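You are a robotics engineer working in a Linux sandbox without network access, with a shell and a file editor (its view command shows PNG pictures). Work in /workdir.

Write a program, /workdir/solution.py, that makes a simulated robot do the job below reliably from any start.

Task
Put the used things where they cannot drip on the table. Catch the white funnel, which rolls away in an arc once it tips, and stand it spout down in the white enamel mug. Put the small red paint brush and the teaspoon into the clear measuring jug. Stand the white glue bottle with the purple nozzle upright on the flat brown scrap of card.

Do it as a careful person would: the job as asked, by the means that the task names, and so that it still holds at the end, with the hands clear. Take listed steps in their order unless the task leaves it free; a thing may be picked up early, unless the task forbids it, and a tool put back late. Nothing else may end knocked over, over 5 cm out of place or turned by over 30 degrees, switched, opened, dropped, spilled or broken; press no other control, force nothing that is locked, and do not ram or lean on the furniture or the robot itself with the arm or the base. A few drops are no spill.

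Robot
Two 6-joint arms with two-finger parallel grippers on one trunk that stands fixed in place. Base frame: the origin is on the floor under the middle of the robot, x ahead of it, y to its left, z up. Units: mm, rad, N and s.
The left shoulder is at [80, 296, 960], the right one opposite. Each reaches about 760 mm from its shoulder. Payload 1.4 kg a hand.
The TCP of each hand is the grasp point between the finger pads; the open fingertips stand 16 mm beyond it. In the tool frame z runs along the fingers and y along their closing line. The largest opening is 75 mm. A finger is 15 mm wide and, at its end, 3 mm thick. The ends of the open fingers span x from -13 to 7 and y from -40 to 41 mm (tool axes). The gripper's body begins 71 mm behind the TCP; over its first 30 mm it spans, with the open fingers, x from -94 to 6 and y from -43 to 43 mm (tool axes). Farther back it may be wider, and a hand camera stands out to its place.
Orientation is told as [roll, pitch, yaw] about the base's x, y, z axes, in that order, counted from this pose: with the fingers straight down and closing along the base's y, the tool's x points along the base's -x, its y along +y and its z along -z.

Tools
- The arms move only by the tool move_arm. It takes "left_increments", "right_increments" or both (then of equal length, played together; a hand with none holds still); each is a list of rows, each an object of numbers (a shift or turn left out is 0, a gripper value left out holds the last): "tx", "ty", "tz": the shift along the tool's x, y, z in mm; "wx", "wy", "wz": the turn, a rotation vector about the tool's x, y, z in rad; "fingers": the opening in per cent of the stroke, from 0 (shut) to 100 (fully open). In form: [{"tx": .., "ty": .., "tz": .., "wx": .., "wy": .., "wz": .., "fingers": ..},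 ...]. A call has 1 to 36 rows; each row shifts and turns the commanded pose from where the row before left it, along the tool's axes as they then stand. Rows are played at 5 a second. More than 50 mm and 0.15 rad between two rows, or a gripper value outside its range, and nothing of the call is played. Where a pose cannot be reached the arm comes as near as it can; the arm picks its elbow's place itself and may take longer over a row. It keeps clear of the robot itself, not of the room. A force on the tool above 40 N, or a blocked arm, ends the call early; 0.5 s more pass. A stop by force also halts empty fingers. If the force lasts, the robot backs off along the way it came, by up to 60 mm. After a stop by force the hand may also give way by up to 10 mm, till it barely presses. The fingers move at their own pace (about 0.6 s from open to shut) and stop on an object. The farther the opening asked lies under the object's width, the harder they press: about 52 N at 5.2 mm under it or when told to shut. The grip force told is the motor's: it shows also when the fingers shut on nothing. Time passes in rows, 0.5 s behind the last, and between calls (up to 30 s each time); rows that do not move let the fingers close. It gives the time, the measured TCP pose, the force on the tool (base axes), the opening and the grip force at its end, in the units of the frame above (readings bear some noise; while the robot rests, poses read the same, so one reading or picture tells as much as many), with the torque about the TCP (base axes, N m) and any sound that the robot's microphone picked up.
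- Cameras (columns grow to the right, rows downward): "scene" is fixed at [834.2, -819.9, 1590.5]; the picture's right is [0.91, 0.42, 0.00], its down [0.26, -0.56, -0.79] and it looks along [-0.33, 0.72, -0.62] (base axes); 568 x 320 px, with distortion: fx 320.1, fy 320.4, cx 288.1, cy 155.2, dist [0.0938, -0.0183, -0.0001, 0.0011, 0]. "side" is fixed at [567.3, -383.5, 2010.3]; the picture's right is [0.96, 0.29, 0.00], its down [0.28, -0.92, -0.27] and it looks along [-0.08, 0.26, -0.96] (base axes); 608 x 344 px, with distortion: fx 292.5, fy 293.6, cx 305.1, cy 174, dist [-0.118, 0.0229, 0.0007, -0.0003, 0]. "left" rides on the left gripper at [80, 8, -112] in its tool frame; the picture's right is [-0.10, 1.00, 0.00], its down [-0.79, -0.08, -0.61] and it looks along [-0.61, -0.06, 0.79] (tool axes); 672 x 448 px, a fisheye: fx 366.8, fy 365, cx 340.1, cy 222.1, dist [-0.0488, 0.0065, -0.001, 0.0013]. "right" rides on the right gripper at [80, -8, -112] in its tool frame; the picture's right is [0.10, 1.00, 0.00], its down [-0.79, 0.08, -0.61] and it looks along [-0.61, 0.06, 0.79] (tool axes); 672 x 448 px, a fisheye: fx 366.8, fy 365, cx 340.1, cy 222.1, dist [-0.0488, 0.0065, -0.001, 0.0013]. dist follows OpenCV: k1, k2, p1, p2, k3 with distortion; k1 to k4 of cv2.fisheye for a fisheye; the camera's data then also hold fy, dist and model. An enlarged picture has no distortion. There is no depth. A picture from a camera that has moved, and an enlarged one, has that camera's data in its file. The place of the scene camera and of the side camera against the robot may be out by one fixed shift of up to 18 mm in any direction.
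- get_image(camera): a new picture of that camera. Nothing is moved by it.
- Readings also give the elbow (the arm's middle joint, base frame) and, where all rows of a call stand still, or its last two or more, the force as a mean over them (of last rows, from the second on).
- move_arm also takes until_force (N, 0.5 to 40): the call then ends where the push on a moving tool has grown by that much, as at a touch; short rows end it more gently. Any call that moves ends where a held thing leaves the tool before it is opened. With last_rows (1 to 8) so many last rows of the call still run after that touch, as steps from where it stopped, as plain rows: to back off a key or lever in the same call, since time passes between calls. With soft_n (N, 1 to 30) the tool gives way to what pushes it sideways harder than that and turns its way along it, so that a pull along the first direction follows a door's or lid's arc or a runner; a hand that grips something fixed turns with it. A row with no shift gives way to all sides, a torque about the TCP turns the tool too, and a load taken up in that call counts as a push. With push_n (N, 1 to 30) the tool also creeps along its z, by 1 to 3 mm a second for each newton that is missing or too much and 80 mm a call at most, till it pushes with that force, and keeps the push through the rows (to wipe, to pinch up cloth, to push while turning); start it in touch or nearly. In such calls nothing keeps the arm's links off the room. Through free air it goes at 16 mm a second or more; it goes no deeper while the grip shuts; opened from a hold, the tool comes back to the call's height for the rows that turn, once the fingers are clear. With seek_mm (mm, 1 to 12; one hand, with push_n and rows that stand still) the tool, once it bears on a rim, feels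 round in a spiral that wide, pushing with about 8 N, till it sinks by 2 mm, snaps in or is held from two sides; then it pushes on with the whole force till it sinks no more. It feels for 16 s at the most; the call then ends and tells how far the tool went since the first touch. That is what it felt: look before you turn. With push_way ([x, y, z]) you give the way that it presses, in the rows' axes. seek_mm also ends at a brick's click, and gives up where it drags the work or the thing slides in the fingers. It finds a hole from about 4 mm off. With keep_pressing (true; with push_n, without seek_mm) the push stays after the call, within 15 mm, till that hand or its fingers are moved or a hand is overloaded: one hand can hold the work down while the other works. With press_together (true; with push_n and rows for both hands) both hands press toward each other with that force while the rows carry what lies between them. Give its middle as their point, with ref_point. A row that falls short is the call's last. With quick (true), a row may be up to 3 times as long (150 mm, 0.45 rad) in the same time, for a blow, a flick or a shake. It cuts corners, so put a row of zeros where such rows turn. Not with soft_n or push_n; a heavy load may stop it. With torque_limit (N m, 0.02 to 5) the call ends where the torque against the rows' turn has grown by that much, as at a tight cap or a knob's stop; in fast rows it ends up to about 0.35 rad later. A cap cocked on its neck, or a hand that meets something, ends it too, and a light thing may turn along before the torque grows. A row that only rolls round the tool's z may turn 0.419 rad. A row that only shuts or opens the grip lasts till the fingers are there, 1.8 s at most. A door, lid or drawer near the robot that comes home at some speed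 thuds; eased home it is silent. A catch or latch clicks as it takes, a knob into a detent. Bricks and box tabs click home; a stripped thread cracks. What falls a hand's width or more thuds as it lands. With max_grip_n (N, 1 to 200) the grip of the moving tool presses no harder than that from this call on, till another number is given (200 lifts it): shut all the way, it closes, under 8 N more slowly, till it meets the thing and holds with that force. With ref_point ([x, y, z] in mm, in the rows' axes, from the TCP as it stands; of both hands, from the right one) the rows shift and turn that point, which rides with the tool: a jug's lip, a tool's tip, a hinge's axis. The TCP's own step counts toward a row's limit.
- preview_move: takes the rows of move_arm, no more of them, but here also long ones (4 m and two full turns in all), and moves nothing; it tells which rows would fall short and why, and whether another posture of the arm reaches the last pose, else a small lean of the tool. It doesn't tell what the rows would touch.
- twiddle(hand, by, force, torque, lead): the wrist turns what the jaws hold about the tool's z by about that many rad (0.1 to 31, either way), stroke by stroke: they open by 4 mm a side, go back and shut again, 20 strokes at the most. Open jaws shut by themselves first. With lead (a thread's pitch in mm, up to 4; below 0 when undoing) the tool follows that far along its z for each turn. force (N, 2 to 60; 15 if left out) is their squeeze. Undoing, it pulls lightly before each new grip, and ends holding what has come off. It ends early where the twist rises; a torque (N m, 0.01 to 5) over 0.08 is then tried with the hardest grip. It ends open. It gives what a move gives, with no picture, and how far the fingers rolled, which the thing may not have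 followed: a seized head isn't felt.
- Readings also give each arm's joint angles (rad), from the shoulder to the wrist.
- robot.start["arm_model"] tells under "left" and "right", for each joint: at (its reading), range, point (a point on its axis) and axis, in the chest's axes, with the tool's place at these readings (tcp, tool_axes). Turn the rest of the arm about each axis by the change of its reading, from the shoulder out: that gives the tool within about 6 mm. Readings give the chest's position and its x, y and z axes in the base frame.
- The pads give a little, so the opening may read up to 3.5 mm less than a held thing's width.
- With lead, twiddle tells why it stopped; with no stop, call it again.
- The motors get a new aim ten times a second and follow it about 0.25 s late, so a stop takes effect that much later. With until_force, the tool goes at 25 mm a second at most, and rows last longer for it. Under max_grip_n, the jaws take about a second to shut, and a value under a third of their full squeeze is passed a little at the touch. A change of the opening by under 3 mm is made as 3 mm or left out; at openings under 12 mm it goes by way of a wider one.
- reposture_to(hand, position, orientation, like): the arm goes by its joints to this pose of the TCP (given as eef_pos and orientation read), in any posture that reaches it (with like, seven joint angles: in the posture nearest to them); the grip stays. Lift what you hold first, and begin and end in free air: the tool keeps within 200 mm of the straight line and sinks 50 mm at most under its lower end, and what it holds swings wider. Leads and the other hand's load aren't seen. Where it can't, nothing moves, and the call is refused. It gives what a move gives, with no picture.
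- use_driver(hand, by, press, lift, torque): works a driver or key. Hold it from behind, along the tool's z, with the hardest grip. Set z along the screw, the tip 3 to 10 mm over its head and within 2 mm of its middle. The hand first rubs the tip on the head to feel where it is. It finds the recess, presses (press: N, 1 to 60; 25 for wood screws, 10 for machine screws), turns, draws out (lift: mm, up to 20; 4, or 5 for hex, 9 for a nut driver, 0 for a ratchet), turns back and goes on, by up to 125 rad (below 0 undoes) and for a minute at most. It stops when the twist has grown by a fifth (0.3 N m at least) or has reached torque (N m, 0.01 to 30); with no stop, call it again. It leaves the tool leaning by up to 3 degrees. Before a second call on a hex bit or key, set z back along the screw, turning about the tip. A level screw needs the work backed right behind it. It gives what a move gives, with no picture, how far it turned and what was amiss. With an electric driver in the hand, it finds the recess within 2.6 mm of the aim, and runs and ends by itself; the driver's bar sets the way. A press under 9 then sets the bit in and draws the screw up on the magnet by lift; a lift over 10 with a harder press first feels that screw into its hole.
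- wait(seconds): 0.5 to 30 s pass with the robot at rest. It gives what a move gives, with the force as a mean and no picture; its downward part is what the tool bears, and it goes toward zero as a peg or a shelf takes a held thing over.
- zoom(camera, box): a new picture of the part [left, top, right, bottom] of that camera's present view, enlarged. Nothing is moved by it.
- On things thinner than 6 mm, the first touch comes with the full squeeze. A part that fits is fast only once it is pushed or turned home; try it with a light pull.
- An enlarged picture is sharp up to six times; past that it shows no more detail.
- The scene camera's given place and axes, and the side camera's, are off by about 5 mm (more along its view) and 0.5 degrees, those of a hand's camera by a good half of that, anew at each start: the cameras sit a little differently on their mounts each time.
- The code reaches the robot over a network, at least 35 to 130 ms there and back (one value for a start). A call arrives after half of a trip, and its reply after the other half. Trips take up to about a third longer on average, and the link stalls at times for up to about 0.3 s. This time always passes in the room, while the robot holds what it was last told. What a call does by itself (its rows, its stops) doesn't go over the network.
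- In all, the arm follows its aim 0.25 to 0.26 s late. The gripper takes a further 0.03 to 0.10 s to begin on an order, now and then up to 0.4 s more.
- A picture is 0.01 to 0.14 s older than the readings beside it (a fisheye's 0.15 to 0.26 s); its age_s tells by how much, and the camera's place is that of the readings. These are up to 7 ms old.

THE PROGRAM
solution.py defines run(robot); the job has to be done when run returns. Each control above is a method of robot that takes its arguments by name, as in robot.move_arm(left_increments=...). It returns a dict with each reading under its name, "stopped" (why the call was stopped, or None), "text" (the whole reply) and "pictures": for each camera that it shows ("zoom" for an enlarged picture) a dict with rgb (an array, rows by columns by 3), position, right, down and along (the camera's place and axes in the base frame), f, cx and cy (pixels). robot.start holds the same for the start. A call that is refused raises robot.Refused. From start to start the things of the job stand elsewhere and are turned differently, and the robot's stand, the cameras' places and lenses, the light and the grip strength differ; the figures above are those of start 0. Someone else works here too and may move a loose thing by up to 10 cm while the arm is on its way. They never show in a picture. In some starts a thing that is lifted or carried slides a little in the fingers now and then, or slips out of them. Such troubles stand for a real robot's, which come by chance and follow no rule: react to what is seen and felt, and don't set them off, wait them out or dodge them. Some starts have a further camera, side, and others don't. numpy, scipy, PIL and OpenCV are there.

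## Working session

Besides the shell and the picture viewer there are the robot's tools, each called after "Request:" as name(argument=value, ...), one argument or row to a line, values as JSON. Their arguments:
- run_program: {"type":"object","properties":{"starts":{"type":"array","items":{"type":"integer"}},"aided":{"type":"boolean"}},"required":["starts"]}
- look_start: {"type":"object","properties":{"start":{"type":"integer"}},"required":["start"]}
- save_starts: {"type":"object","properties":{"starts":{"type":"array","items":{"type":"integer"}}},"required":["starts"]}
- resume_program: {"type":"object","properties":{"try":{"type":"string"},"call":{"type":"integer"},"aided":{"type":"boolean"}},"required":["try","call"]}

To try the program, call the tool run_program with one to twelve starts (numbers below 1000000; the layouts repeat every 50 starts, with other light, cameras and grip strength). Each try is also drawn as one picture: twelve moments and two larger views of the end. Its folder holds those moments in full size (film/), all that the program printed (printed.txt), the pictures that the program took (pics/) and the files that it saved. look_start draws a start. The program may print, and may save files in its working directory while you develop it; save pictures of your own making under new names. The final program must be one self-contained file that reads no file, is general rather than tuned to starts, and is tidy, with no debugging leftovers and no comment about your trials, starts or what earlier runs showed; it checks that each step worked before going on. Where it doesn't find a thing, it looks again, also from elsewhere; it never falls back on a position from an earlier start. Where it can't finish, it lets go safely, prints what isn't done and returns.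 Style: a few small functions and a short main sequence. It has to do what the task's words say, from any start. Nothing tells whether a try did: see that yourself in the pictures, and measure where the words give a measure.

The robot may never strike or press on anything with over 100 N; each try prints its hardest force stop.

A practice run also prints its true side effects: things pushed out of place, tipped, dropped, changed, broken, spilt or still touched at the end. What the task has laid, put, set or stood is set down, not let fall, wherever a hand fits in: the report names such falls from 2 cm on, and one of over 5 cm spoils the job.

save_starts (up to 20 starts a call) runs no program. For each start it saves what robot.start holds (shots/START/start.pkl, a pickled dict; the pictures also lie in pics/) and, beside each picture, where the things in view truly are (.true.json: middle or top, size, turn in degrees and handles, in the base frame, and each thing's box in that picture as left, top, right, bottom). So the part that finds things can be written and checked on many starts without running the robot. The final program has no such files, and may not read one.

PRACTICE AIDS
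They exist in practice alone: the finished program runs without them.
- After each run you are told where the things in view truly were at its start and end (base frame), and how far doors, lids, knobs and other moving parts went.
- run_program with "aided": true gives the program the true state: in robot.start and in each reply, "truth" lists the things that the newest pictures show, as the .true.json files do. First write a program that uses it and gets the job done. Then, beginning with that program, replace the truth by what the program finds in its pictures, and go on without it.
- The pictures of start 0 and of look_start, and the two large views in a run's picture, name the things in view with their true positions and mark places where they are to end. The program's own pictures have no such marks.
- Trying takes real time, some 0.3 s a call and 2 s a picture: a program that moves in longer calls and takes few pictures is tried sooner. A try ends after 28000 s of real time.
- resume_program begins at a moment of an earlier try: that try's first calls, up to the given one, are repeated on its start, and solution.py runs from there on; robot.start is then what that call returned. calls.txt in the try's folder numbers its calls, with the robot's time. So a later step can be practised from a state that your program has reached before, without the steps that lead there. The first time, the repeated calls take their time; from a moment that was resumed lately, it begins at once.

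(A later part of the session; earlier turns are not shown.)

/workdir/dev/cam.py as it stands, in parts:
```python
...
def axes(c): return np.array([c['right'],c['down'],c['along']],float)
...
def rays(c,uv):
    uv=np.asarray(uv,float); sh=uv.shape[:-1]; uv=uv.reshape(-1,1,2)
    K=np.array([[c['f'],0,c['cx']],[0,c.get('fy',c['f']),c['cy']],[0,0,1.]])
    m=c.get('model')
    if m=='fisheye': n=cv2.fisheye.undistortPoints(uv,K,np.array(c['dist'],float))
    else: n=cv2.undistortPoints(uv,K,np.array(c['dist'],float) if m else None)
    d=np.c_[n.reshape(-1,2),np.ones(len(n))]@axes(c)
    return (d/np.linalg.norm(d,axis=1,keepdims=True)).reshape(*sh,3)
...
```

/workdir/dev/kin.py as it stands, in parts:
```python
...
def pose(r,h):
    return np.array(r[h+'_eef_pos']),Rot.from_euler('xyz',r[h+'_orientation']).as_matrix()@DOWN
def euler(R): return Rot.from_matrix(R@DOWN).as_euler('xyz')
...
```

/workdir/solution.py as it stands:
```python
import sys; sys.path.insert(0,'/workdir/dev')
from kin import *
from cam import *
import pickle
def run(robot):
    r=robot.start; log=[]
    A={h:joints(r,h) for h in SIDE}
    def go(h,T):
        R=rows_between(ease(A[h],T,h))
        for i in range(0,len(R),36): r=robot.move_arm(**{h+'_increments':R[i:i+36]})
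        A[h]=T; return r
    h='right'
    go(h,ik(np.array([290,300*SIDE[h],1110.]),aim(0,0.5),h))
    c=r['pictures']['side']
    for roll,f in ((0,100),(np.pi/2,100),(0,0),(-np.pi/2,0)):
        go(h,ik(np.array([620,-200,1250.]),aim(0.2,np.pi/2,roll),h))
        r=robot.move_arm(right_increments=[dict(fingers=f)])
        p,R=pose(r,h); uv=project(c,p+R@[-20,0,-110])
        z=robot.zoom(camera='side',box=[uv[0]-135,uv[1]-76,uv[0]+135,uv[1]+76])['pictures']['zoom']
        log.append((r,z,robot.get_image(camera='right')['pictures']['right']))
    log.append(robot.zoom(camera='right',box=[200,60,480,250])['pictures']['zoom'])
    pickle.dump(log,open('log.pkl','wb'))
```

View /tmp/a.png

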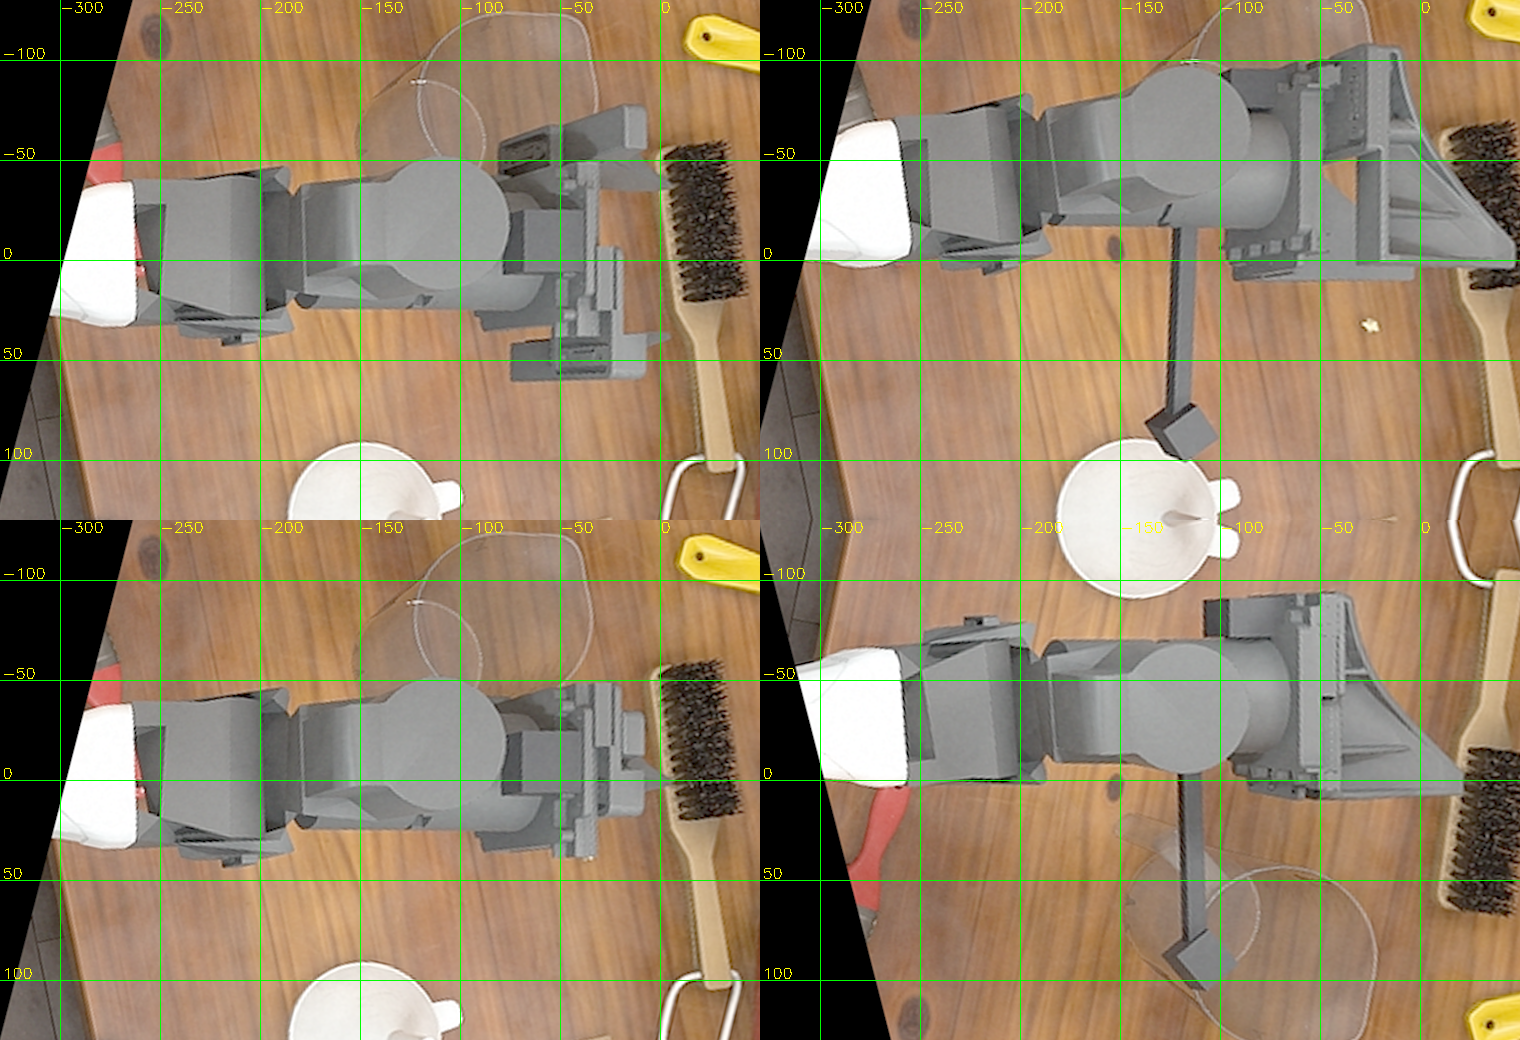

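View /tmp/b.png

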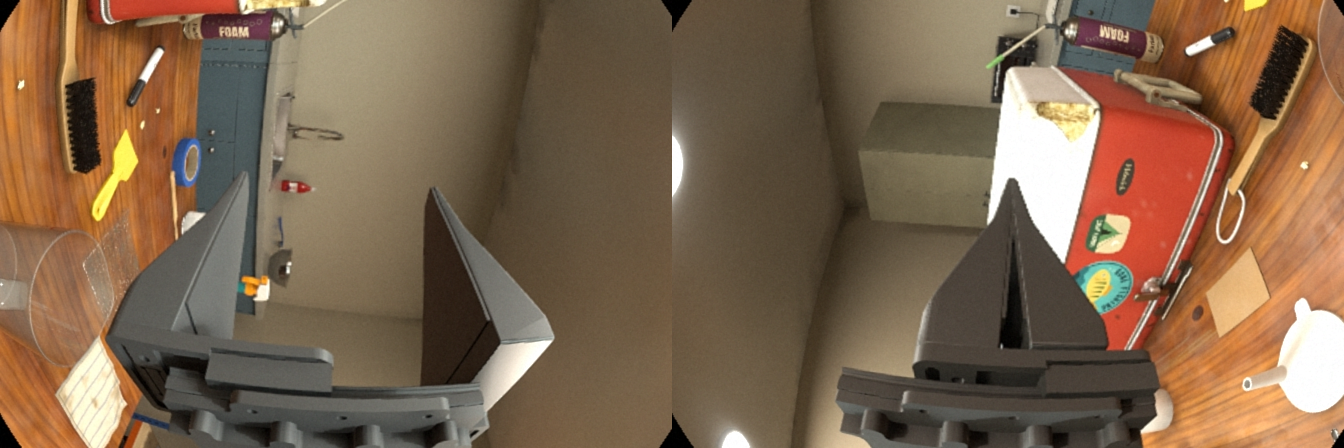

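```bash
cd /workdir; df -h . /tmp | tail -2; mkdir -p src; cat > src/a_base.py <<'E'
"""Funnel into the mug, brush and teaspoon into the jug, glue bottle onto the card.

The wood grain of the table serves as a map on which the cameras and the arms'
joint offsets are calibrated. Things are found by matching their shapes in all
views, and every grip, path and release is planned clear of what was seen.
Poses are 4 x 4 matrices in the base frame; lengths are mm, angles rad.
"""
import cv2
import numpy as np
from scipy.optimize import least_squares
from scipy.spatial import cKDTree
from scipy.spatial.transform import Rotation

TABLE = 880.0
AREA = (280, 900, -720, 640)  # x and y limits of the part of the table that is mapped
SIDE = {"left": 1, "right": -1}
RNG = np.random.default_rng(0)


class Trouble(Exception):
    """A step did not go as planned."""


# ---------------------------------------------------------------- poses

def vec(*parts):
    return np.stack(np.broadcast_arrays(*parts), -1).astype(float)


def norm(v):
    return np.linalg.norm(v, axis=-1)


def shift(x=0.0, y=0.0, z=0.0):
    p = vec(x, y, z)
    pose = np.tile(np.eye(4), p.shape[:-1] + (1, 1))
    pose[..., :3, 3] = p
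    return pose


def turn(axis, angle):
    i, j = {"x": (1, 2), "y": (2, 0), "z": (0, 1)}[axis]
    pose = shift(np.zeros(np.shape(angle)))
    pose[..., i, i] = pose[..., j, j] = np.cos(angle)
    pose[..., j, i], pose[..., i, j] = np.sin(angle), -np.sin(angle)
    return pose


def inv(pose):
    return np.linalg.inv(pose)


def apply(pose, points):
    return points @ np.swapaxes(pose[..., :3, :3], -1, -2) + pose[..., None, :3, 3]


def from_six(six):
    """Pose from a shift and a rotation vector."""
    six = np.asarray(six, float)
    pose = shift(six[..., 0], six[..., 1], six[..., 2])
    pose[..., :3, :3] = Rotation.from_rotvec(six[..., 3:]).as_matrix()
    return pose


def to_six(pose):
    return np.concatenate([pose[..., :3, 3], Rotation.from_matrix(pose[..., :3, :3]).as_rotvec()], -1)


def on_table(x, y, yaw=0.0):
    return shift(x, y, TABLE) @ turn("z", yaw)


# ---------------------------------------------------------------- kinematics

DOWN = turn("y", np.pi)
UPPER_ARM, FOREARM, CRANK = 264.0, 252.2, 0.2402
JOINT_LOW = np.array([-2.0, -1.53, CRANK + 0.1, -1.53, -1.53, -2.05])
JOINT_HIGH = np.array([2.0, 2.05, 3.05, 1.53, 1.53, 2.05])


def links(hand, q):
    """Frames of shoulder, elbow, forearm end, wrist and tool."""
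    q = np.moveaxis(q, -1, 0)
    shoulder = shift(60, 300 * SIDE[hand], 960) @ turn("z", q[0]) @ shift(20) @ turn("y", q[1])
    elbow = shoulder @ shift(z=UPPER_ARM) @ turn("y", q[2] - CRANK)
    forearm = elbow @ shift(z=FOREARM) @ turn("y", q[3] + CRANK)
    wrist = forearm @ shift(z=74) @ turn("x", -q[4])
    return shoulder, elbow, forearm, wrist, wrist @ turn("z", q[5]) @ shift(44, 0, 166.5)


def forward(hand, q):
    return links(hand, q)[-1]


def inverse(hand, tool):
    """Joint angles for tool poses; out of reach, the elbow comes out straight."""
    x, y, z = np.moveaxis((tool @ shift(-44, 0, -166.5))[..., :3, 3] - [60, 300 * SIDE[hand], 960], -1, 0)
    yaw = np.arctan2(y, x)
    local = turn("z", -yaw) @ tool
    pitch = (np.arctan2(local[..., 0, 2], local[..., 2, 2]) + 1.2) % (2 * np.pi) - 1.2
    r, z = np.hypot(x, y) - 20 - 74 * np.sin(pitch), z - 74 * np.cos(pitch)
    bend = np.arccos(np.clip((r * r + z * z - UPPER_ARM ** 2 - FOREARM ** 2) / (2 * UPPER_ARM * FOREARM), -1, 1))
    lean = np.arctan2(r, z) - np.arctan2(FOREARM * np.sin(bend), UPPER_ARM + FOREARM * np.cos(bend))
    return vec(yaw, lean, bend + CRANK, pitch - lean - bend - CRANK,
               np.arcsin(np.clip(local[..., 1, 2], -1, 1)), np.arctan2(local[..., 1, 0], local[..., 1, 1]))


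def joint_room(q):
    return np.minimum(q - JOINT_LOW, JOINT_HIGH - q).min(-1)


def read_pose(reply, hand):
    pose = shift(*reply[hand + "_eef_pos"])
    pose[:3, :3] = Rotation.from_euler("xyz", reply[hand + "_orientation"]).as_matrix()
    return pose @ DOWN


def hand_balls(opening):
    """The gripper and its camera as balls (x, y, z, radius) in the tool frame."""
    rows = [(12, 4, (3, -5)), (1, 5, (2, -8, -18)), (-13, 7, (0, -16, -32)), (-29, 9, (-2, -20, -38, -55)),
            (-48, 11, (-4, -24, -44, -64, -84)), (-75, 11, (-4, -84))]
    fingers = [(x, side * (opening / 2 + r - 1.5), z, r) for z, r, xs in rows for x in xs for side in (-1, 1)]
    body = [(x, y, z, 19) for x in (-12, -44, -76) for y in (-26, 0, 26) for z in (-64, -88)]
    camera = [(x, 0, -120, 9) for x in (5, 20, 35, 50, 65)] + [(86, 0, -120, 23)]
    return np.array(fingers + body + camera + [(-44, 0, -115, 35)], float)


def arm_balls(hand, q, opening):
    """Centres and radii of balls that cover an arm, the hand's first."""
    parts = [[(0, 0, z, 50) for z in (0, 90, 180)],
             [(0, 0, 0, 55)] + [(x, 0, z, 44) for x, z in ((-45, 60), (-32, 125), (-16, 190))],
             [(0, 0, 0, 48), (-15, 0, 40, 42)], [(0, 0, 5, 40), (-50, 0, 0, 38)], hand_balls(opening)]
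    parts, frames = [np.array(p, float) for p in parts[::-1]], links(hand, q)[::-1]
    return (np.concatenate([apply(f, p[:, :3]) for f, p in zip(frames, parts)], -2),
            np.concatenate([p[:, 3] for p in parts]))

E
cat > /tmp/t.py <<'E'
import sys; sys.path.insert(0,'/workdir/dev')
exec(open('/workdir/src/a_base.py').read())
import pickle, cam
np.set_printoptions(precision=2,suppress=True,linewidth=200)
d=pickle.load(open('/workdir/shots/0/start.pkl','rb'))
h='right'; c=d['pictures'][h]; C=shift(*c['position']); C[:3,:3]=cam.axes(c).T
T=read_pose(d,h); M=inv(T)@C; q=inverse(h,T); print(q,forward(h,q)-T,M)
c0=dict(c,position=np.zeros(3),right=np.eye(3)[0],down=np.eye(3)[1],along=np.eye(3)[2])
uv=np.array([[u,v] for u in range(30,660,40) for v in range(15,330,30) if v<170 or 260<u<420 or (v<260 and (u<150 or u>520))],float); R=cam.rays(c0,uv)
rng=np.random.default_rng(0); N=200000
Q=rng.uniform([-.7,-.7,.6,.2,-.7,-1.9],[.7,.6,2.3,1.45,.7,1.9],(N,6))
T=forward(h,Q); k=(T[:,2,3]>1095)&(T[:,2,3]<1200)&(T[:,0,3]<560)&(T[:,0,3]>280); Q=Q[k]; T=T[k]
def safe(Q):
    P,r=arm_balls(h,Q,75); P=P[...,:-3,:]; r=r[:-3]
    return ((P[...,2]-r).min(-1)>1085)&((P[...,0]+r).max(-1)<620)&((P[...,1]+r).max(-1)<-30)
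k=safe(Q); Q=Q[k]; T=T[k]; C=T@M
D=R@C[:,:3,:3].transpose(0,2,1); P=C[:,None,:3,3]+D*((880-C[:,2,3])[:,None]/np.minimum(D[...,2],-1e-3))[...,None]
good=(D[...,2]<-.5)&(P[...,0]>380)&(P[...,0]<780)&(P[...,1]>-600)&(P[...,1]<250)
cov=good.mean(1); print(len(Q),np.percentile(cov,[50,90,99,100]))
k=cov>0.48; Q=Q[k]; C=C[k]; cov=cov[k]; print(len(Q))
def jac(Q,camera):
    out=[]
    base=forward(h,Q)
    for i in range(12):
        e=np.zeros(12); e[i]=1e-3
        X=forward(h,Q+e[:6])
        if camera: X=X@M@from_six(e[6:])@inv(M)
        out.append(to_six(inv(base)@X)/1e-3)
    return np.stack(out,-1)
J=jac(Q,True)/np.array([1.5]*3+[.005]*3)[:,None]; H=J.transpose(0,2,1)@J
W=rng.uniform([-.6,-.3,.6,-.5,-.6,-1.9],[.6,1.4,2.3,1.45,.6,1.9],(4000,6)); T=forward(h,W); W=W[(T[:,2,3]>880)&(T[:,2,3]<1050)&(T[:,0,3]>380)]
JW=jac(W,False)[:,:3]; A=(JW.transpose(0,2,1)@JW).mean(0)
H0=np.diag(1/np.array([.01,.014,.018,.045,.045,.045,3,3,3,.005,.005,.005])**2)
for n in (4,5):
    S=list(rng.choice(len(Q),n))
    for it in range(4):
        for i in range(n):
            B=H0+sum(H[s] for j,s in enumerate(S) if j!=i); v=np.einsum('ij,nji->n',A,np.linalg.inv(B+H))
            S[i]=np.argmin(np.sqrt(v)-cov*1.0)
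    S.sort(key=lambda s:Q[s,5])
    print(n,np.sqrt(v[S[-1]]))
    for s in S: print(Q[s].round(2),cov[s].round(2),C[s,:3,3].round(),C[s,:3,2])
    print([safe(np.linspace(Q[a],Q[b],20)).all() for a,b in zip(S,S[1:])])
E
python3 /tmp/t.py
```

```text
/dev/vda        252G  2.0G   80G   3% /
/dev/vda        252G  2.0G   80G   3% /
[-0.01  0.14  2.06  0.93  0.01 -0.01] [[ 0.  0. -0. -0.]
 [ 0.  0.  0.  0.]
 [ 0.  0.  0.  0.]
 [ 0.  0.  0.  0.]] [[   0.1    -0.79   -0.61   79.97]
 [   1.      0.08    0.06   -7.86]
 [   0.     -0.61    0.79 -110.66]
 [   0.      0.      0.      1.  ]]
16340 [0.2  0.4  0.52 0.68]
416
4 2.7251119417301264
[-0.24  0.49  0.69  1.4   0.34 -1.83] 0.51 [ 495. -500. 1221.] [ 0.3   0.75 -0.58]
[ 0.55  0.37  1.1   1.17 -0.56 -1.82] 0.64 [ 482. -195. 1257.] [ 0.21  0.21 -0.96]
[ 0.37  0.16  1.1   1.44 -0.12  0.38] 0.66 [ 261. -187. 1180.] [ 0.89  0.07 -0.44]
[-0.19  0.21  1.33  0.93  0.41  1.87] 0.59 [ 466. -241. 1244.] [ 0.45 -0.32 -0.83]
[np.True_, np.False_, np.False_]
5 1.9276218098182154
[ 0.67  0.15  1.27  1.41 -0.45 -1.88] 0.66 [ 421. -179. 1260.] [-0.05  0.17 -0.98]
[ 0.67  0.15  1.27  1.41 -0.45 -1.88] 0.66 [ 421. -179. 1260.] [-0.05  0.17 -0.98]
[-0.03 -0.02  1.55  0.82  0.35 -1.85] 0.49 [ 464. -400. 1208.] [ 0.25  0.8  -0.54]
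[ 0.37  0.16  1.1   1.44 -0.12  0.38] 0.66 [ 261. -187. 1180.] [ 0.89  0.07 -0.44]
[-0.56  0.52  0.93  1.09  0.67  1.85] 0.55 [ 496. -420. 1259.] [ 0.4  -0.23 -0.88]
[np.True_, np.False_, np.False_, np.False_]
```

```bash
cd /workdir; python3 - <<'E'
s=open('/tmp/t.py').read()
s=s[:s.index('for n in (4,5):')].replace('N=200000','N=600000').replace('<1200)','<1230)').replace('k=cov>0.48','k=cov>0.42').replace('>1085','>1078')
s+='''
park=inverse(h,shift(290,-300,1130)@turn('y',-0.6)@DOWN); print(park,safe(park[None]))
grid=np.array([[x,y] for x in range(380,780,50) for y in range(-550,200,50)])
D=R@C[:,:3,:3].transpose(0,2,1); P=C[:,None,:3,3]+D*((880-C[:,2,3])[:,None]/np.minimum(D[...,2],-1e-3))[...,None]
seen=np.array([(np.linalg.norm(p[d[:,2]<-.55][:,None,:2]-grid,axis=-1).min(0)<45) for p,d in zip(P,D)])
best=None
for rep in range(12):
    n=5; S=list(rng.choice(len(Q),n))
    for it in range(3):
        for i in range(n):
            B=H0+sum(H[s] for j,s in enumerate(S) if j!=i); v=np.sqrt(np.einsum('ij,nji->n',A,np.linalg.inv(B+H)))
            cnt=sum(seen[s].astype(int) for j,s in enumerate(S) if j!=i)+seen
            cost=v-3*np.sqrt(cnt).mean(1)
            pa=park if i==0 else Q[S[i-1]]; pb=park if i==n-1 else Q[S[i+1]]
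            cost=cost+0.15*(abs(Q-pa).max(1)+abs(Q-pb).max(1))
            for k in np.argsort(cost)[:400]:
                if safe(np.linspace(pa,Q[k],12)).all() and safe(np.linspace(pb,Q[k],12)).all(): S[i]=k; break
    path=[park]+[Q[s] for s in S]+[park]
    ok=all(safe(np.linspace(a,b,20)).all() for a,b in zip(path,path[1:]))
    tot=v[S[-1]]-3*np.sqrt(sum(seen[s].astype(int) for s in S)).mean()+0.15*sum(abs(a-b).max() for a,b in zip(path,path[1:]))
    if ok and (best is None or tot<best[0]): best=(tot,list(S),v[S[-1]])
print(best)
for s in best[1]: print(Q[s].round(2).tolist(),cov[s].round(2),C[s,:3,3].round(),C[s,:3,2])
print(sum(seen[s].astype(int) for s in best[1]).reshape(8,-1))
'''
open('/tmp/t2.py','w').write(s)
E
python3 /tmp/t2.py | tail -17
```

```text
71787 [0.19 0.39 0.52 0.69]
4518
[ 0.   -0.37  1.56  1.35  0.    0.  ] [ True]
(np.float64(-2.599462727001984), [np.int64(710), np.int64(4289), np.int64(3907), np.int64(821), np.int64(821)], np.float64(2.144210885631809))
[0.61, -0.2, 1.7, 0.74, -0.63, -1.76] 0.51 [ 351. -255. 1290.] [ 0.54  0.39 -0.75]
[0.7, -0.12, 1.34, 1.18, -0.61, -1.75] 0.51 [ 339. -237. 1344.] [ 0.4   0.37 -0.84]
[-0.24, 0.24, 1.09, 1.44, 0.45, -0.78] 0.44 [ 325. -425. 1150.] [ 0.71  0.61 -0.34]
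[0.37, 0.16, 1.1, 1.44, -0.12, 0.38] 0.66 [ 261. -187. 1180.] [ 0.89  0.07 -0.44]
[0.37, 0.16, 1.1, 1.44, -0.12, 0.38] 0.66 [ 261. -187. 1180.] [ 0.89  0.07 -0.44]
[[2 3 3 4 4 2 3 2 1 1 4 4 2 2 2]
 [3 3 4 4 4 5 5 4 3 3 4 3 3 3 2]
 [4 4 4 4 5 5 5 4 3 4 4 4 3 3 3]
 [4 4 4 5 5 5 5 5 4 5 4 4 4 4 3]
 [3 5 5 5 5 5 5 5 5 4 4 4 4 4 3]
 [1 4 5 5 5 5 5 5 5 4 4 4 4 2 1]
 [1 1 2 3 5 5 5 4 4 4 4 4 2 2 1]
 [1 1 2 3 3 2 4 2 2 2 2 2 2 1 1]]
```

```bash
cd /workdir; cat > src/b_views.py <<'E'

# ---------------------------------------------------------------- views

CELL = 1.5  # mm per pixel of a plan, which is a picture of a level plane: rows along x, columns along y
PLAN_SIZE = (int((AREA[3] - AREA[2]) / CELL), int((AREA[1] - AREA[0]) / CELL))
LINEAR = ((np.arange(256) / 255) ** 2.2).astype(np.float32)


def plan_to_base(z):
    return np.array([[0, CELL, AREA[0]], [CELL, 0, AREA[2]], [0, 0, z], [0, 0, 1]])


def cells_to_points(rows, columns, z):
    return vec(AREA[0] + rows * CELL, AREA[2] + columns * CELL, z)


def sample(image, u, v):
    return cv2.remap(image, u.astype(np.float32), v.astype(np.float32), cv2.INTER_LINEAR)


def blur(image, sigma):
    return cv2.GaussianBlur(image, (0, 0), sigma)


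def disc(size):
    return cv2.getStructuringElement(cv2.MORPH_ELLIPSE, (int(size) | 1, int(size) | 1))


def picture_pose(picture):
    pose = shift(*picture["position"])
    pose[:3, :3] = Rotation.from_matrix(np.array([picture[k] for k in ("right", "down", "along")]).T).as_matrix()
    return pose


def lens_matrix(picture):
    return np.array([[picture["f"], 0, picture["cx"]], [0, picture.get("fy", picture["f"]), picture["cy"]], [0, 0, 1]])


class View:
    """An undistorted picture, its camera's pose and a mask of the pixels that show the room."""

    def __init__(self, picture, camera, pose):
        self.camera, self.pose, self.cues = camera, pose, {}
        self.rgb, self.lens = picture["rgb"], lens_matrix(picture)
        self.open = np.ones(self.rgb.shape[:2], np.float32)
        if picture.get("model") == "fisheye":
            flat = np.array([[360.0, 0, 490], [0, 360, 310], [0, 0, 1]])
            maps = cv2.fisheye.initUndistortRectifyMap(self.lens, np.array(picture["dist"], float), np.eye(3),
                                                       flat, (980, 580), cv2.CV_32FC1)
            self.rgb = cv2.remap(self.rgb, *maps, cv2.INTER_LINEAR, borderMode=cv2.BORDER_REPLICATE)
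            self.open, self.lens = cv2.remap(self.open, *maps, cv2.INTER_NEAREST), flat

    def matrix(self):
        return self.lens @ inv(self.pose)[:3]

    def project(self, points):
        """Pixels and depths of points."""
        matrix = self.matrix()
        p = points @ matrix[:, :3].T + matrix[:, 3]
        return p[..., :2] / np.maximum(p[..., 2:], 1.0), p[..., 2]

    def hide(self, centres, radii):
        """Mask out what a set of balls covers."""
        for ring in centres[:, None] + radii[:, None, None] * BALL:
            pixels, depth = self.project(ring)
            if depth.min() > 10 and abs(pixels).max() < 1e4:
                cv2.fillConvexPoly(self.open, cv2.convexHull(pixels.astype(np.int32)), 0)

    def cue(self, function):
        if function not in self.cues:
            self.cues[function] = function(self).astype(np.float32)
        return self.cues[function]

    def plan(self, image, z=TABLE):
        """The image as it would lie in the plane at height z."""
        return cv2.warpPerspective(image, self.matrix() @ plan_to_base(z), PLAN_SIZE,
                                   flags=cv2.INTER_LINEAR | cv2.WARP_INVERSE_MAP)

    def weight(self, z=TABLE):
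        """How well each cell of that plane is seen: 0 where hidden or seen too flat."""
        x, y, height = self.pose[:3, 3] - [AREA[0], AREA[2], z]
        dx = np.arange(PLAN_SIZE[1], dtype=np.float32)[:, None] * CELL - np.float32(x)
        dy = np.arange(PLAN_SIZE[0], dtype=np.float32) * CELL - np.float32(y)
        steep = height / np.sqrt(dx * dx + dy * dy + height * height)
        ahead = dx * self.pose[0, 2] + dy * self.pose[1, 2] > height * self.pose[2, 2]
        return (np.clip(3 * steep - 1.1, 0, 1) * ahead * (self.plan(self.open, z) > 0.99)).astype(np.float32)


def spiral(count):
    """Points spread evenly over the unit sphere."""
    z, angle = np.linspace(-1, 1, count), np.arange(count) * 2.39996
    return vec(np.sqrt(1 - z * z) * np.cos(angle), np.sqrt(1 - z * z) * np.sin(angle), z)


BALL = spiral(48)


# ---------------------------------------------------------------- calibration on the wood grain

def wood(view):
    r, g, b = np.moveaxis(view.rgb.astype(np.float32), -1, 0)
    return (r > 45) & (r < 252) & (r - b > 0.17 * r) & (g > 0.42 * r) & (g < 0.88 * r) & (g > 1.06 * b)


def warmth(view):
    """Log of red minus blue, which glare leaves unchanged."""
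    return np.log(np.maximum(LINEAR[view.rgb[..., 0]] - LINEAR[view.rgb[..., 2]], 0.004))


def grain(view):
    """Coarse and fine grain of the bare table as a plan, and where it is seen."""
    seen = cv2.erode((view.plan(view.cue(wood)) > 0.9) * (view.weight() > 0.1).astype(np.float32), disc(3))
    tone = view.plan(view.cue(warmth))

    def mean(image, sigma):
        return blur(image * seen, sigma) / (blur(seen, sigma) + 1e-4)

    bands = [mean(tone, fine) - mean(tone, coarse) for fine, coarse in ((3.3, 13), (1, 4.6))]
    return np.array([np.clip(b / np.sqrt(mean(b * b, 16) + 1e-4), -3, 3) * seen for b in bands]), seen


def grain_map(views):
    bands, seen = zip(*map(grain, views))
    return sum(bands) / np.maximum(sum(seen), 1)


def table_hits(pose, rays):
    rays = rays @ np.swapaxes(pose[..., :3, :3], -1, -2)
    return pose[..., None, :3, 3] + rays * ((TABLE - pose[..., 2, 3])[..., None] / rays[..., 2])[..., None]


def register(view, chart, doubt, tries=0):
    """Move the view's pose, about as far as doubt (mm, rad) allows, till its grain fits the chart."""
    bands, seen = grain(view)
    rows, columns = np.nonzero(seen)
    if len(rows) < 4000:
        return False
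    rays = apply(inv(view.pose), cells_to_points(rows, columns, TABLE))
    odds = np.maximum(norm(rays), 250) ** -2.0
    pick = RNG.choice(len(rows), 3000, p=odds / odds.sum())
    rays, values, sigma = rays[pick], bands[:, rows[pick], columns[pick]], np.repeat(doubt, 3)

    def lookup(x, band, count):
        hits = table_hits(view.pose @ from_six(x), rays[:count])
        return sample(chart[band], (hits[..., 1] - AREA[2]) / CELL, (hits[..., 0] - AREA[0]) / CELL)

    def likeness(x, band, count):
        found, own = lookup(x, band, count), values[band, :count]
        return found @ own / np.sqrt((own @ own) * ((found * found).sum(-1) + 0.1 * count))

    def polish(x, count):
        for band in (0,) * 6 + (1,) * 8:
            step = np.repeat([0.7, 0.7 / np.median(norm(rays))], 3) * (2 - band)
            found = lookup(np.vstack([x, x + np.diag(step), x - np.diag(step)]), band, count)
            slope, error = (found[1:7] - found[7:]) / (2 * step[:, None]), values[band, :count] - found[0]
            trust = slope * (found[0] != 0) / (1 + error ** 2) * (60 / count)
            x = x + 1.4 * np.linalg.solve(trust @ slope.T + np.diag(sigma ** -2), trust @ error - x / sigma ** 2)
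        return x

    starts = np.vstack([np.zeros(6), RNG.normal(size=(tries, 6)) * sigma])
    starts = np.array([polish(x, 1000) for x in starts[np.argsort(-likeness(starts, 0, 800))[:5]]])
    x = polish(starts[likeness(starts, 1, 3000).argmax()], 3000)
    view.likeness = likeness(x[None], 1, 3000)[0]
    if view.likeness < 0.3 or abs(x / sigma).max() > 4:
        return False
    view.pose = view.pose @ from_six(x)
    return True


def recharted(pose, old, new):
    """A pose found on a chart drawn from camera pose old, if that camera really stands at new."""
    marks = vec(pose[0, 3] + np.array([0, 100, 0]), pose[1, 3] + np.array([0, 0, 100]), TABLE)
    a, b, c = table_hits(new, apply(inv(old), marks))[:, :2] @ [1, 1j]
    change = ((b - a) - 1j * (c - a)) / 200
    return (shift(a.real, a.imag, TABLE + (pose[2, 3] - TABLE) * abs(change)) @ turn("z", np.angle(change))
            @ shift(*-pose[:3, 3]) @ pose)


def calibrate(arms, views, chart_camera, chart_doubt):
    """Fit joint offsets, camera mounts and the chart camera's pose to registered hand views."""
    sigma = np.array([0.012, 0.015, 0.02, 0.045, 0.045, 0.045, 3, 3, 3, 0.005, 0.005, 0.005] * 2
                     + list(np.repeat(chart_doubt, 3)))

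    def unpack(x):
        x = x * sigma
        for arm, part in zip(arms.values(), (x[:12], x[12:24])):
            arm.offset, arm.mount = part[:6], arm.given_mount @ from_six(part[6:])
        return chart_camera @ from_six(x[24:])

    def misfit(x):
        camera, rows = unpack(x), []
        for view in views:
            arm = arms[view.camera]
            seen = recharted(view.pose, chart_camera, camera) @ inv(arm.mount)
            rows.append(to_six(inv(forward(arm.hand, view.joints + arm.offset)) @ seen) / np.repeat([1.6, 0.005], 3))
        rows = np.ravel(rows)
        return np.r_[rows / (1 + rows ** 2 / 6) ** 0.25, x]

    return unpack(least_squares(misfit, np.zeros(len(sigma)), xtol=1e-3, ftol=1e-4).x)

E
cat > src/d_motion.py <<'E'

# ---------------------------------------------------------------- moving

def lattice(xs, ys, zs, pitch):
    axes = [np.linspace(lo, hi, int((hi - lo) / pitch) + 1) for lo, hi in (xs, ys, zs)]
    return vec(*np.meshgrid(*axes)).reshape(-1, 3)


ROBOT_BODY = np.vstack([lattice((0, 150), (-220, 220), (900, 900), 20), lattice((-30, 50), (-40, 40), (900, 1700), 25)])


def between(a, b, share):
    """Poses on the straight way from a to b."""
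    return a @ from_six(np.multiply.outer(share, to_six(inv(a) @ b)))


class Arm:
    """One arm with its calibration, its commanded pose and what it holds."""

    def __init__(self, robot, hand):
        self.robot, self.hand, self.reply = robot, hand, robot.start
        self.command = read_pose(robot.start, hand)
        self.offset = np.zeros(6)
        self.mount = self.given_mount = inv(self.command) @ picture_pose(robot.start["pictures"][hand])
        self.load = np.zeros((0, 3))

    def read_joints(self):
        return inverse(self.hand, read_pose(self.reply, self.hand))

    def joints(self):
        return self.read_joints() + self.offset

    def pose(self):
        return forward(self.hand, self.joints())

    def width(self):
        return self.reply[self.hand + "_grip_width"]

    def balls(self, q=None, opening=None):
        return arm_balls(self.hand, self.joints() if q is None else q, self.width() if opening is None else opening)

    def send(self, rows, **options):
        self.reply = self.robot.move_arm(**{self.hand + "_increments": rows}, **options)
        short = any("out of reach" in key for key in self.reply)
        if self.reply["stopped"] or short:
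            self.command = read_pose(self.reply, self.hand)
        return self.reply["stopped"] or ("out of reach" if short else None)

    def play(self, way, speed, **options):
        """Follow way(share), which gives joint angles, with a soft start and end. Returns why it stopped."""
        for count in range(3, 400):
            share = np.linspace(0, 1, count + 1)
            poses = forward(self.hand, way(share ** 2 * (3 - 2 * share)) - self.offset)
            poses[0] = self.command
            steps = to_six(inv(poses[:-1]) @ poses[1:])
            if norm(steps[1:, :3]).max() < speed / 5 and norm(steps[1:, 3:]).max() < min(0.13, speed / 1400):
                break
        rows = [dict(zip(("tx", "ty", "tz", "wx", "wy", "wz"), step.tolist())) for step in steps]
        for first in range(0, count, 36):
            self.command = poses[min(first + 36, count)]
            stopped = self.send(rows[first:first + 36], **options)
            if stopped:
                return stopped
        return None

    def aimed_joints(self):
        return inverse(self.hand, self.command) + self.offset

    def swing(self, goal, speed=200):
        start = self.aimed_joints()
        stopped = self.play(lambda share: start + np.outer(share, goal - start), speed)
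        if stopped:
            raise Trouble(f"the {self.hand} arm stopped: {stopped}")

    def slide(self, goal, speed=60, **options):
        """Move the tool on a straight line. Returns why it stopped."""
        start = forward(self.hand, self.aimed_joints())
        return self.play(lambda share: inverse(self.hand, between(start, goal, share)), speed, **options)

    def grip(self, opening, force=200):
        self.send([{"fingers": float(np.clip(opening / 0.75, 0, 100))}], max_grip_n=force)
        return self.width()


class Space:
    """Free space for one arm among a cloud of obstacle points."""

    def __init__(self, arm, cloud, opening=None, load=None):
        self.arm, self.tree, self.opening = arm, cKDTree(np.vstack([cloud, ROBOT_BODY])), opening
        self.load = arm.load if load is None else load

    def room(self, q, limit=45):
        """Least gap between the arm, with its load, and the obstacles or the table."""
        centres, radii = self.arm.balls(q, self.opening)
        centres = np.concatenate([centres[..., :-2, :], apply(forward(self.arm.hand, q), self.load)], -2)
        radii = np.r_[radii[:-2], np.full(len(self.load), 3.0)]
        gaps = self.tree.query(centres, distance_upper_bound=limit + radii.max())[0]
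        return np.minimum((np.minimum(gaps, centres[..., 2] - TABLE) - radii).min(-1), limit)

    def clear(self, a, b, need):
        count = int(abs(b - a).max() / 0.035) + 3
        q = np.linspace(a, b, count)
        return self.room(q[2::4]).min() >= need and self.room(q).min() >= need

    def route(self, goal):
        """Joint waypoints from where the arm is to goal."""
        start = self.arm.aimed_joints()
        tight = self.room(np.array([start, goal])).min() - 3
        for need, spread in ((30, 0.25), (22, 0.45), (12, 0.6)):
            if self.clear(start, goal, min(need, tight)):
                return [goal]
            vias = start + RNG.uniform(-0.1, 1.1, (300, 1)) * (goal - start) + RNG.normal(size=(300, 6)) * spread
            vias = vias[(joint_room(vias) > 0.05) & (self.room(vias) > need + 5)]
            vias = vias[np.argsort(norm(vias - start) + norm(vias - goal))[:60]]
            firsts, lasts = [], []
            for via in vias:
                out, home = (self.clear(end, via, min(need, tight)) for end in (start, goal))
                if out and home:
                    return [via, goal]
                firsts, lasts = firsts + [via] * int(out), lasts + [via] * int(home)
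            for a in firsts[:8]:
                for b in lasts[:8]:
                    if self.clear(a, b, min(need, tight)):
                        return [a, b, goal]
        raise Trouble(f"no clear way for the {self.arm.hand} arm")

E
cat > src/e_cell.py <<'E'

# ---------------------------------------------------------------- the work cell

PARKED = np.array([-0.25, -0.75, 1.85, 1.2, 0, 0])  # joint angles of the right arm; the left mirrors them
SURVEY = np.array([[0.67, 0.15, 1.27, 1.41, -0.45, -1.88], [-0.24, 0.49, 0.72, 1.4, 0.34, -1.83],
                   [0.37, 0.1, 1.1, 1.44, -0.12, 0.38], [-0.19, 0.21, 1.33, 0.93, 0.41, 1.87],
                   [-0.56, 0.52, 0.93, 1.09, 0.67, 1.85]])
UNSEEN = np.vstack([lattice((330, 660), (-700, 700), (1055, 1055), 20), lattice((660, 660), (-700, 700), (1055, 1260), 20)])


def mirrored(hand, q):
    return q * np.where([True, False, False, False, True, True], -SIDE[hand], 1)


class Cell:
    """The arms, the cameras and what is known about the things on the table."""

    def __init__(self, robot):
        self.robot = robot
        self.arms = {hand: Arm(robot, hand) for hand in SIDE}
        self.fixed = {name: picture_pose(robot.start["pictures"][name])
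                      for name in ("side", "scene") if name in robot.start["pictures"]}
        self.chart, self.sightings = None, []
        self.things, self.fixtures = {}, UNSEEN

    def other(self, arm):
        return self.arms["left" if arm.hand == "right" else "right"]

    def cloud(self, arm, without=()):
        centres, radii = self.other(arm).balls()
        skin = (centres[:, None] + radii[:, None, None] * BALL).reshape(-1, 3)
        things = [apply(pose, SHAPES[name]) for name, pose in self.things.items() if name not in without]
        return np.vstack([self.fixtures, skin] + things)

    def travel(self, arm, goal, without=()):
        for q in Space(arm, self.cloud(arm, without)).route(goal):
            arm.swing(q)

    def park(self, arm):
        self.travel(arm, mirrored(arm.hand, PARKED))

    def masked(self, view):
        for arm in self.arms.values():
            centres, radii = arm.balls()
            if view.camera == arm.hand:
                own = hand_balls(arm.width())
                own = own[own[:, 2] > -100]
                view.hide(apply(view.pose @ inv(arm.mount), own[:, :3]), own[:, 3] + 2.5)
            else:
                view.hide(centres, radii + 7)
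        return view

    def hand_view(self, arm):
        arm.reply = self.robot.wait(seconds=0.5)
        view = View(self.robot.get_image(camera=arm.hand)["pictures"][arm.hand], arm.hand, arm.pose() @ arm.mount)
        view.joints = arm.read_joints()
        return self.masked(view)

    def fixed_views(self, points):
        """Enlarged pictures from the fixed cameras that together show the points."""
        views = []
        for name, pose in self.fixed.items():
            picture = self.robot.start["pictures"][name]
            full, local = np.array(picture["rgb"].shape[1::-1]), apply(inv(pose), points)
            pixels = cv2.projectPoints(local, np.zeros(3), np.zeros(3), lens_matrix(picture),
                                       np.array(picture.get("dist", np.zeros(5)), float))[0][:, 0]
            pixels = pixels[((pixels > 0) & (pixels < full)).all(1) & (norm(local[:, :2]) < 1.4 * local[:, 2])]
            size = full / np.clip(np.median(norm(local)) / picture["f"] / 1.15, 1.5, 5)
            while len(pixels):
                top = pixels[:, 1].min()
                corner = np.array([pixels[pixels[:, 1] < top + 0.88 * size[1], 0].min(), top]) - 0.06 * size
                corner = np.clip(corner, 0, full - size)
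                zoom = self.robot.zoom(camera=name, box=np.r_[corner, corner + size].tolist())["pictures"]["zoom"]
                views.append(self.masked(View(zoom, name, pose)))
                reach = np.where(corner + size > full - 1, full, corner + 0.94 * size)
                pixels = pixels[~((pixels >= corner) & (pixels <= reach)).all(1)]
        return views

    def raise_arms(self):
        for arm in self.arms.values():
            pose = arm.pose()
            arm.slide(shift(z=max(1015 - pose[2, 3], 0)) @ pose, 150)
            arm.swing(np.r_[arm.joints()[0], PARKED[1:]])
            arm.swing(mirrored(arm.hand, PARKED))

    def survey(self):
        """Look over the table with every camera, calibrate, and return the views."""
        fixed, views = self.fixed_views(WORK_AREA), []
        for arm in self.arms.values():
            for q in SURVEY:
                self.travel(arm, mirrored(arm.hand, q))
                views.append(self.hand_view(arm))
            self.park(arm)
        return self.settle(fixed, views)

    def settle(self, fixed, views):
        main = next(iter(self.fixed))
        for doubt, tries in (((10, 0.05), 4000), ((3, 0.008), 200)):
            self.chart = grain_map([view for view in fixed if view.camera == main])
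            self.sightings = [view for view in views if register(view, self.chart, doubt, tries)]
            if any(sum(view.camera == hand for view in self.sightings) < 2 for hand in SIDE):
                raise Trouble("the hand cameras could not be calibrated")
            self.fixed[main] = calibrate(self.arms, self.sightings, self.fixed[main], (doubt[0], 0.008 if tries > 200 else 0.002))
            for view in fixed + views:
                arm = self.arms.get(view.camera)
                view.pose = forward(arm.hand, view.joints + arm.offset) @ arm.mount if arm else self.fixed[view.camera]
        return fixed + views


WORK_AREA = lattice((340, 800), (-620, 560), (TABLE, TABLE + 140), 35)
SHAPES = {}

E
cat > dev/main_survey.py <<'E'
import pickle
def run(robot):
    cell=Cell(robot); cell.raise_arms()
    cell.settle=lambda f,v:(f,v)
    f,v=cell.survey()
    truth={}
    for n in ('scene','side'):
        for t in robot.get_image(camera=n)['truth']['things']: truth[t['name']]=t
    pickle.dump(dict(fixed=[x.__dict__ for x in f],views=[x.__dict__ for x in v],start=robot.start,truth=truth),open('log.pkl','wb'))
    print(len(f))
E
cat src/a_base.py src/b_views.py src/d_motion.py src/e_cell.py dev/main_survey.py > solution.py; python3 -c "
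exec(open('solution.py').read())
print(forward('right',PARKED).round(2)); P,r=arm_balls('right',PARKED,75); print((P[:-3,2]-r[:-3]).min(), (P[:,0]+r).max())"
```

```text
[[-6.5000e-01  2.5000e-01  7.2000e-01  2.3554e+02]
 [ 1.6000e-01  9.7000e-01 -1.8000e-01 -3.4482e+02]
 [-7.5000e-01  0.0000e+00 -6.7000e-01  1.1247e+03]
 [ 0.0000e+00  0.0000e+00  0.0000e+00  1.0000e+00]]
1098.1658613826887 277.71040513385447
```

Request:
run_program(
  starts=[12,30],
  aided=true,
)

```text
start 12: the program crashed; ended at 80 s after 53 calls; force stops 0; side effects: none; picture: runs/010_start12/film.png
truly, at the start (base frame, mm): funnel middle [527.0, -12.0, 942.0], turned -12.0 degrees; enamel mug middle [433.0, 241.0, 920.0], turned -140.0 degrees; paint brush middle [531.0, -194.0, 887.0], turned 107.0 degrees; measuring jug middle [652.0, -269.0, 952.0], turned -91.0 degrees; teaspoon middle [376.0, -20.0, 887.0], turned -107.0 degrees; glue bottle middle [364.0, 489.0, 967.0], turned 90.0 degrees; scrap card middle [679.0, 190.0, 881.0], turned -90.0 degrees; sanding block middle [430.0, -550.0, 895.0], turned -90.0 degrees; cotton rag middle [711.0, -500.0, 881.0], its own corners [[640.0, -400.0, 881.0], [627.0, -587.0, 882.0], [777.0, -592.0, 888.0], [787.0, -410.0, 883.0]], 95% lying open
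truly, at the end (base frame, mm): funnel middle [527.0, -12.0, 942.0], turned -12.0 degrees; enamel mug middle [433.0, 241.0, 920.0], turned -140.0 degrees; paint brush middle [531.0, -194.0, 887.0], turned 107.0 degrees; measuring jug middle [652.0, -269.0, 952.0], turned -91.0 degrees; teaspoon middle [376.0, -20.0, 887.0], turned -107.0 degrees; glue bottle middle [364.0, 489.0, 967.0], turned 90.0 degrees; scrap card middle [679.0, 190.0, 881.0], turned -90.0 degrees; sanding block middle [430.0, -550.0, 895.0], turned -90.0 degrees
truly, parts that move: cooler latch turns from 0 (shut) to 90 (open) degrees: -0 at the start, -0 to -0 on the way, -0 at the end; tool case clasp turns from 0 (shut) to 75 (open) degrees: 0 at the start, 0 to 0 on the way, 0 at the end
Traceback (most recent call last):
  File "solution.py", line 582, in run
    for t in robot.get_image(camera=n)['truth']['things']: truth[t['name']]=t
             ~~~~~~~~~~~~~~~~~~~~~~~~~~~~~~~~~~^^^^^^^^^^
TypeError: list indices must be integers or slices, not str

start 30: the program crashed; ended at 82 s after 53 calls; force stops 0; side effects: none; picture: runs/010_start30/film.png
truly, at the start (base frame, mm): funnel middle [550.0, 81.0, 942.0], turned 68.0 degrees; enamel mug middle [529.0, 282.0, 920.0], turned 109.0 degrees; paint brush middle [413.0, -246.0, 887.0], turned 0.0 degrees; measuring jug middle [658.0, -225.0, 952.0], turned -69.0 degrees; teaspoon middle [395.0, -43.0, 887.0], turned -111.0 degrees; glue bottle middle [401.0, 229.0, 967.0], turned -162.0 degrees; scrap card middle [679.0, 140.0, 881.0], turned -90.0 degrees; sanding block middle [430.0, -600.0, 895.0], turned -90.0 degrees
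truly, at the end (base frame, mm): funnel middle [550.0, 81.0, 942.0], turned 68.0 degrees; enamel mug middle [529.0, 282.0, 920.0], turned 109.0 degrees; paint brush middle [413.0, -246.0, 887.0], turned 0.0 degrees; measuring jug middle [658.0, -225.0, 952.0], turned -69.0 degrees; teaspoon middle [395.0, -43.0, 887.0], turned -111.0 degrees; glue bottle middle [401.0, 229.0, 967.0], turned -162.0 degrees; scrap card middle [679.0, 140.0, 881.0], turned -90.0 degrees; sanding block middle [430.0, -600.0, 895.0], turned -90.0 degrees
truly, parts that move: cooler latch turns from 0 (shut) to 90 (open) degrees: -0 at the start, -0 to -0 on the way, -0 at the end; tool case clasp turns from 0 (shut) to 75 (open) degrees: 0 at the start, 0 to 0 on the way, 0 at the end; plain end carrying handle turns from 0 (shut) to 168 (open) degrees: -0 at the start, -0 to -0 on the way, -0 at the end; tool case lid turns from 0 (shut) to 105 (open) degrees: -0 at the start, -0 to -0 on the way, -0 at the end
Traceback (most recent call last):
  File "solution.py", line 582, in run
    for t in robot.get_image(camera=n)['truth']['things']: truth[t['name']]=t
             ~~~~~~~~~~~~~~~~~~~~~~~~~~~~~~~~~~^^^^^^^^^^
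TypeError: list indices must be integers or slices, not str
```

```bash
cd /workdir; cat > dev/main_survey.py <<'E'
import pickle
def run(robot):
    cell=Cell(robot); cell.raise_arms()
    cell.settle=lambda f,v:(f,v)
    f,v=cell.survey()
    pickle.dump(dict(fixed=[x.__dict__ for x in f],views=[x.__dict__ for x in v],start=robot.start),open('log.pkl','wb'))
    print(len(f))
E
cat src/a_base.py src/b_views.py src/d_motion.py src/e_cell.py dev/main_survey.py > solution.py
```

```text
(no output)
```

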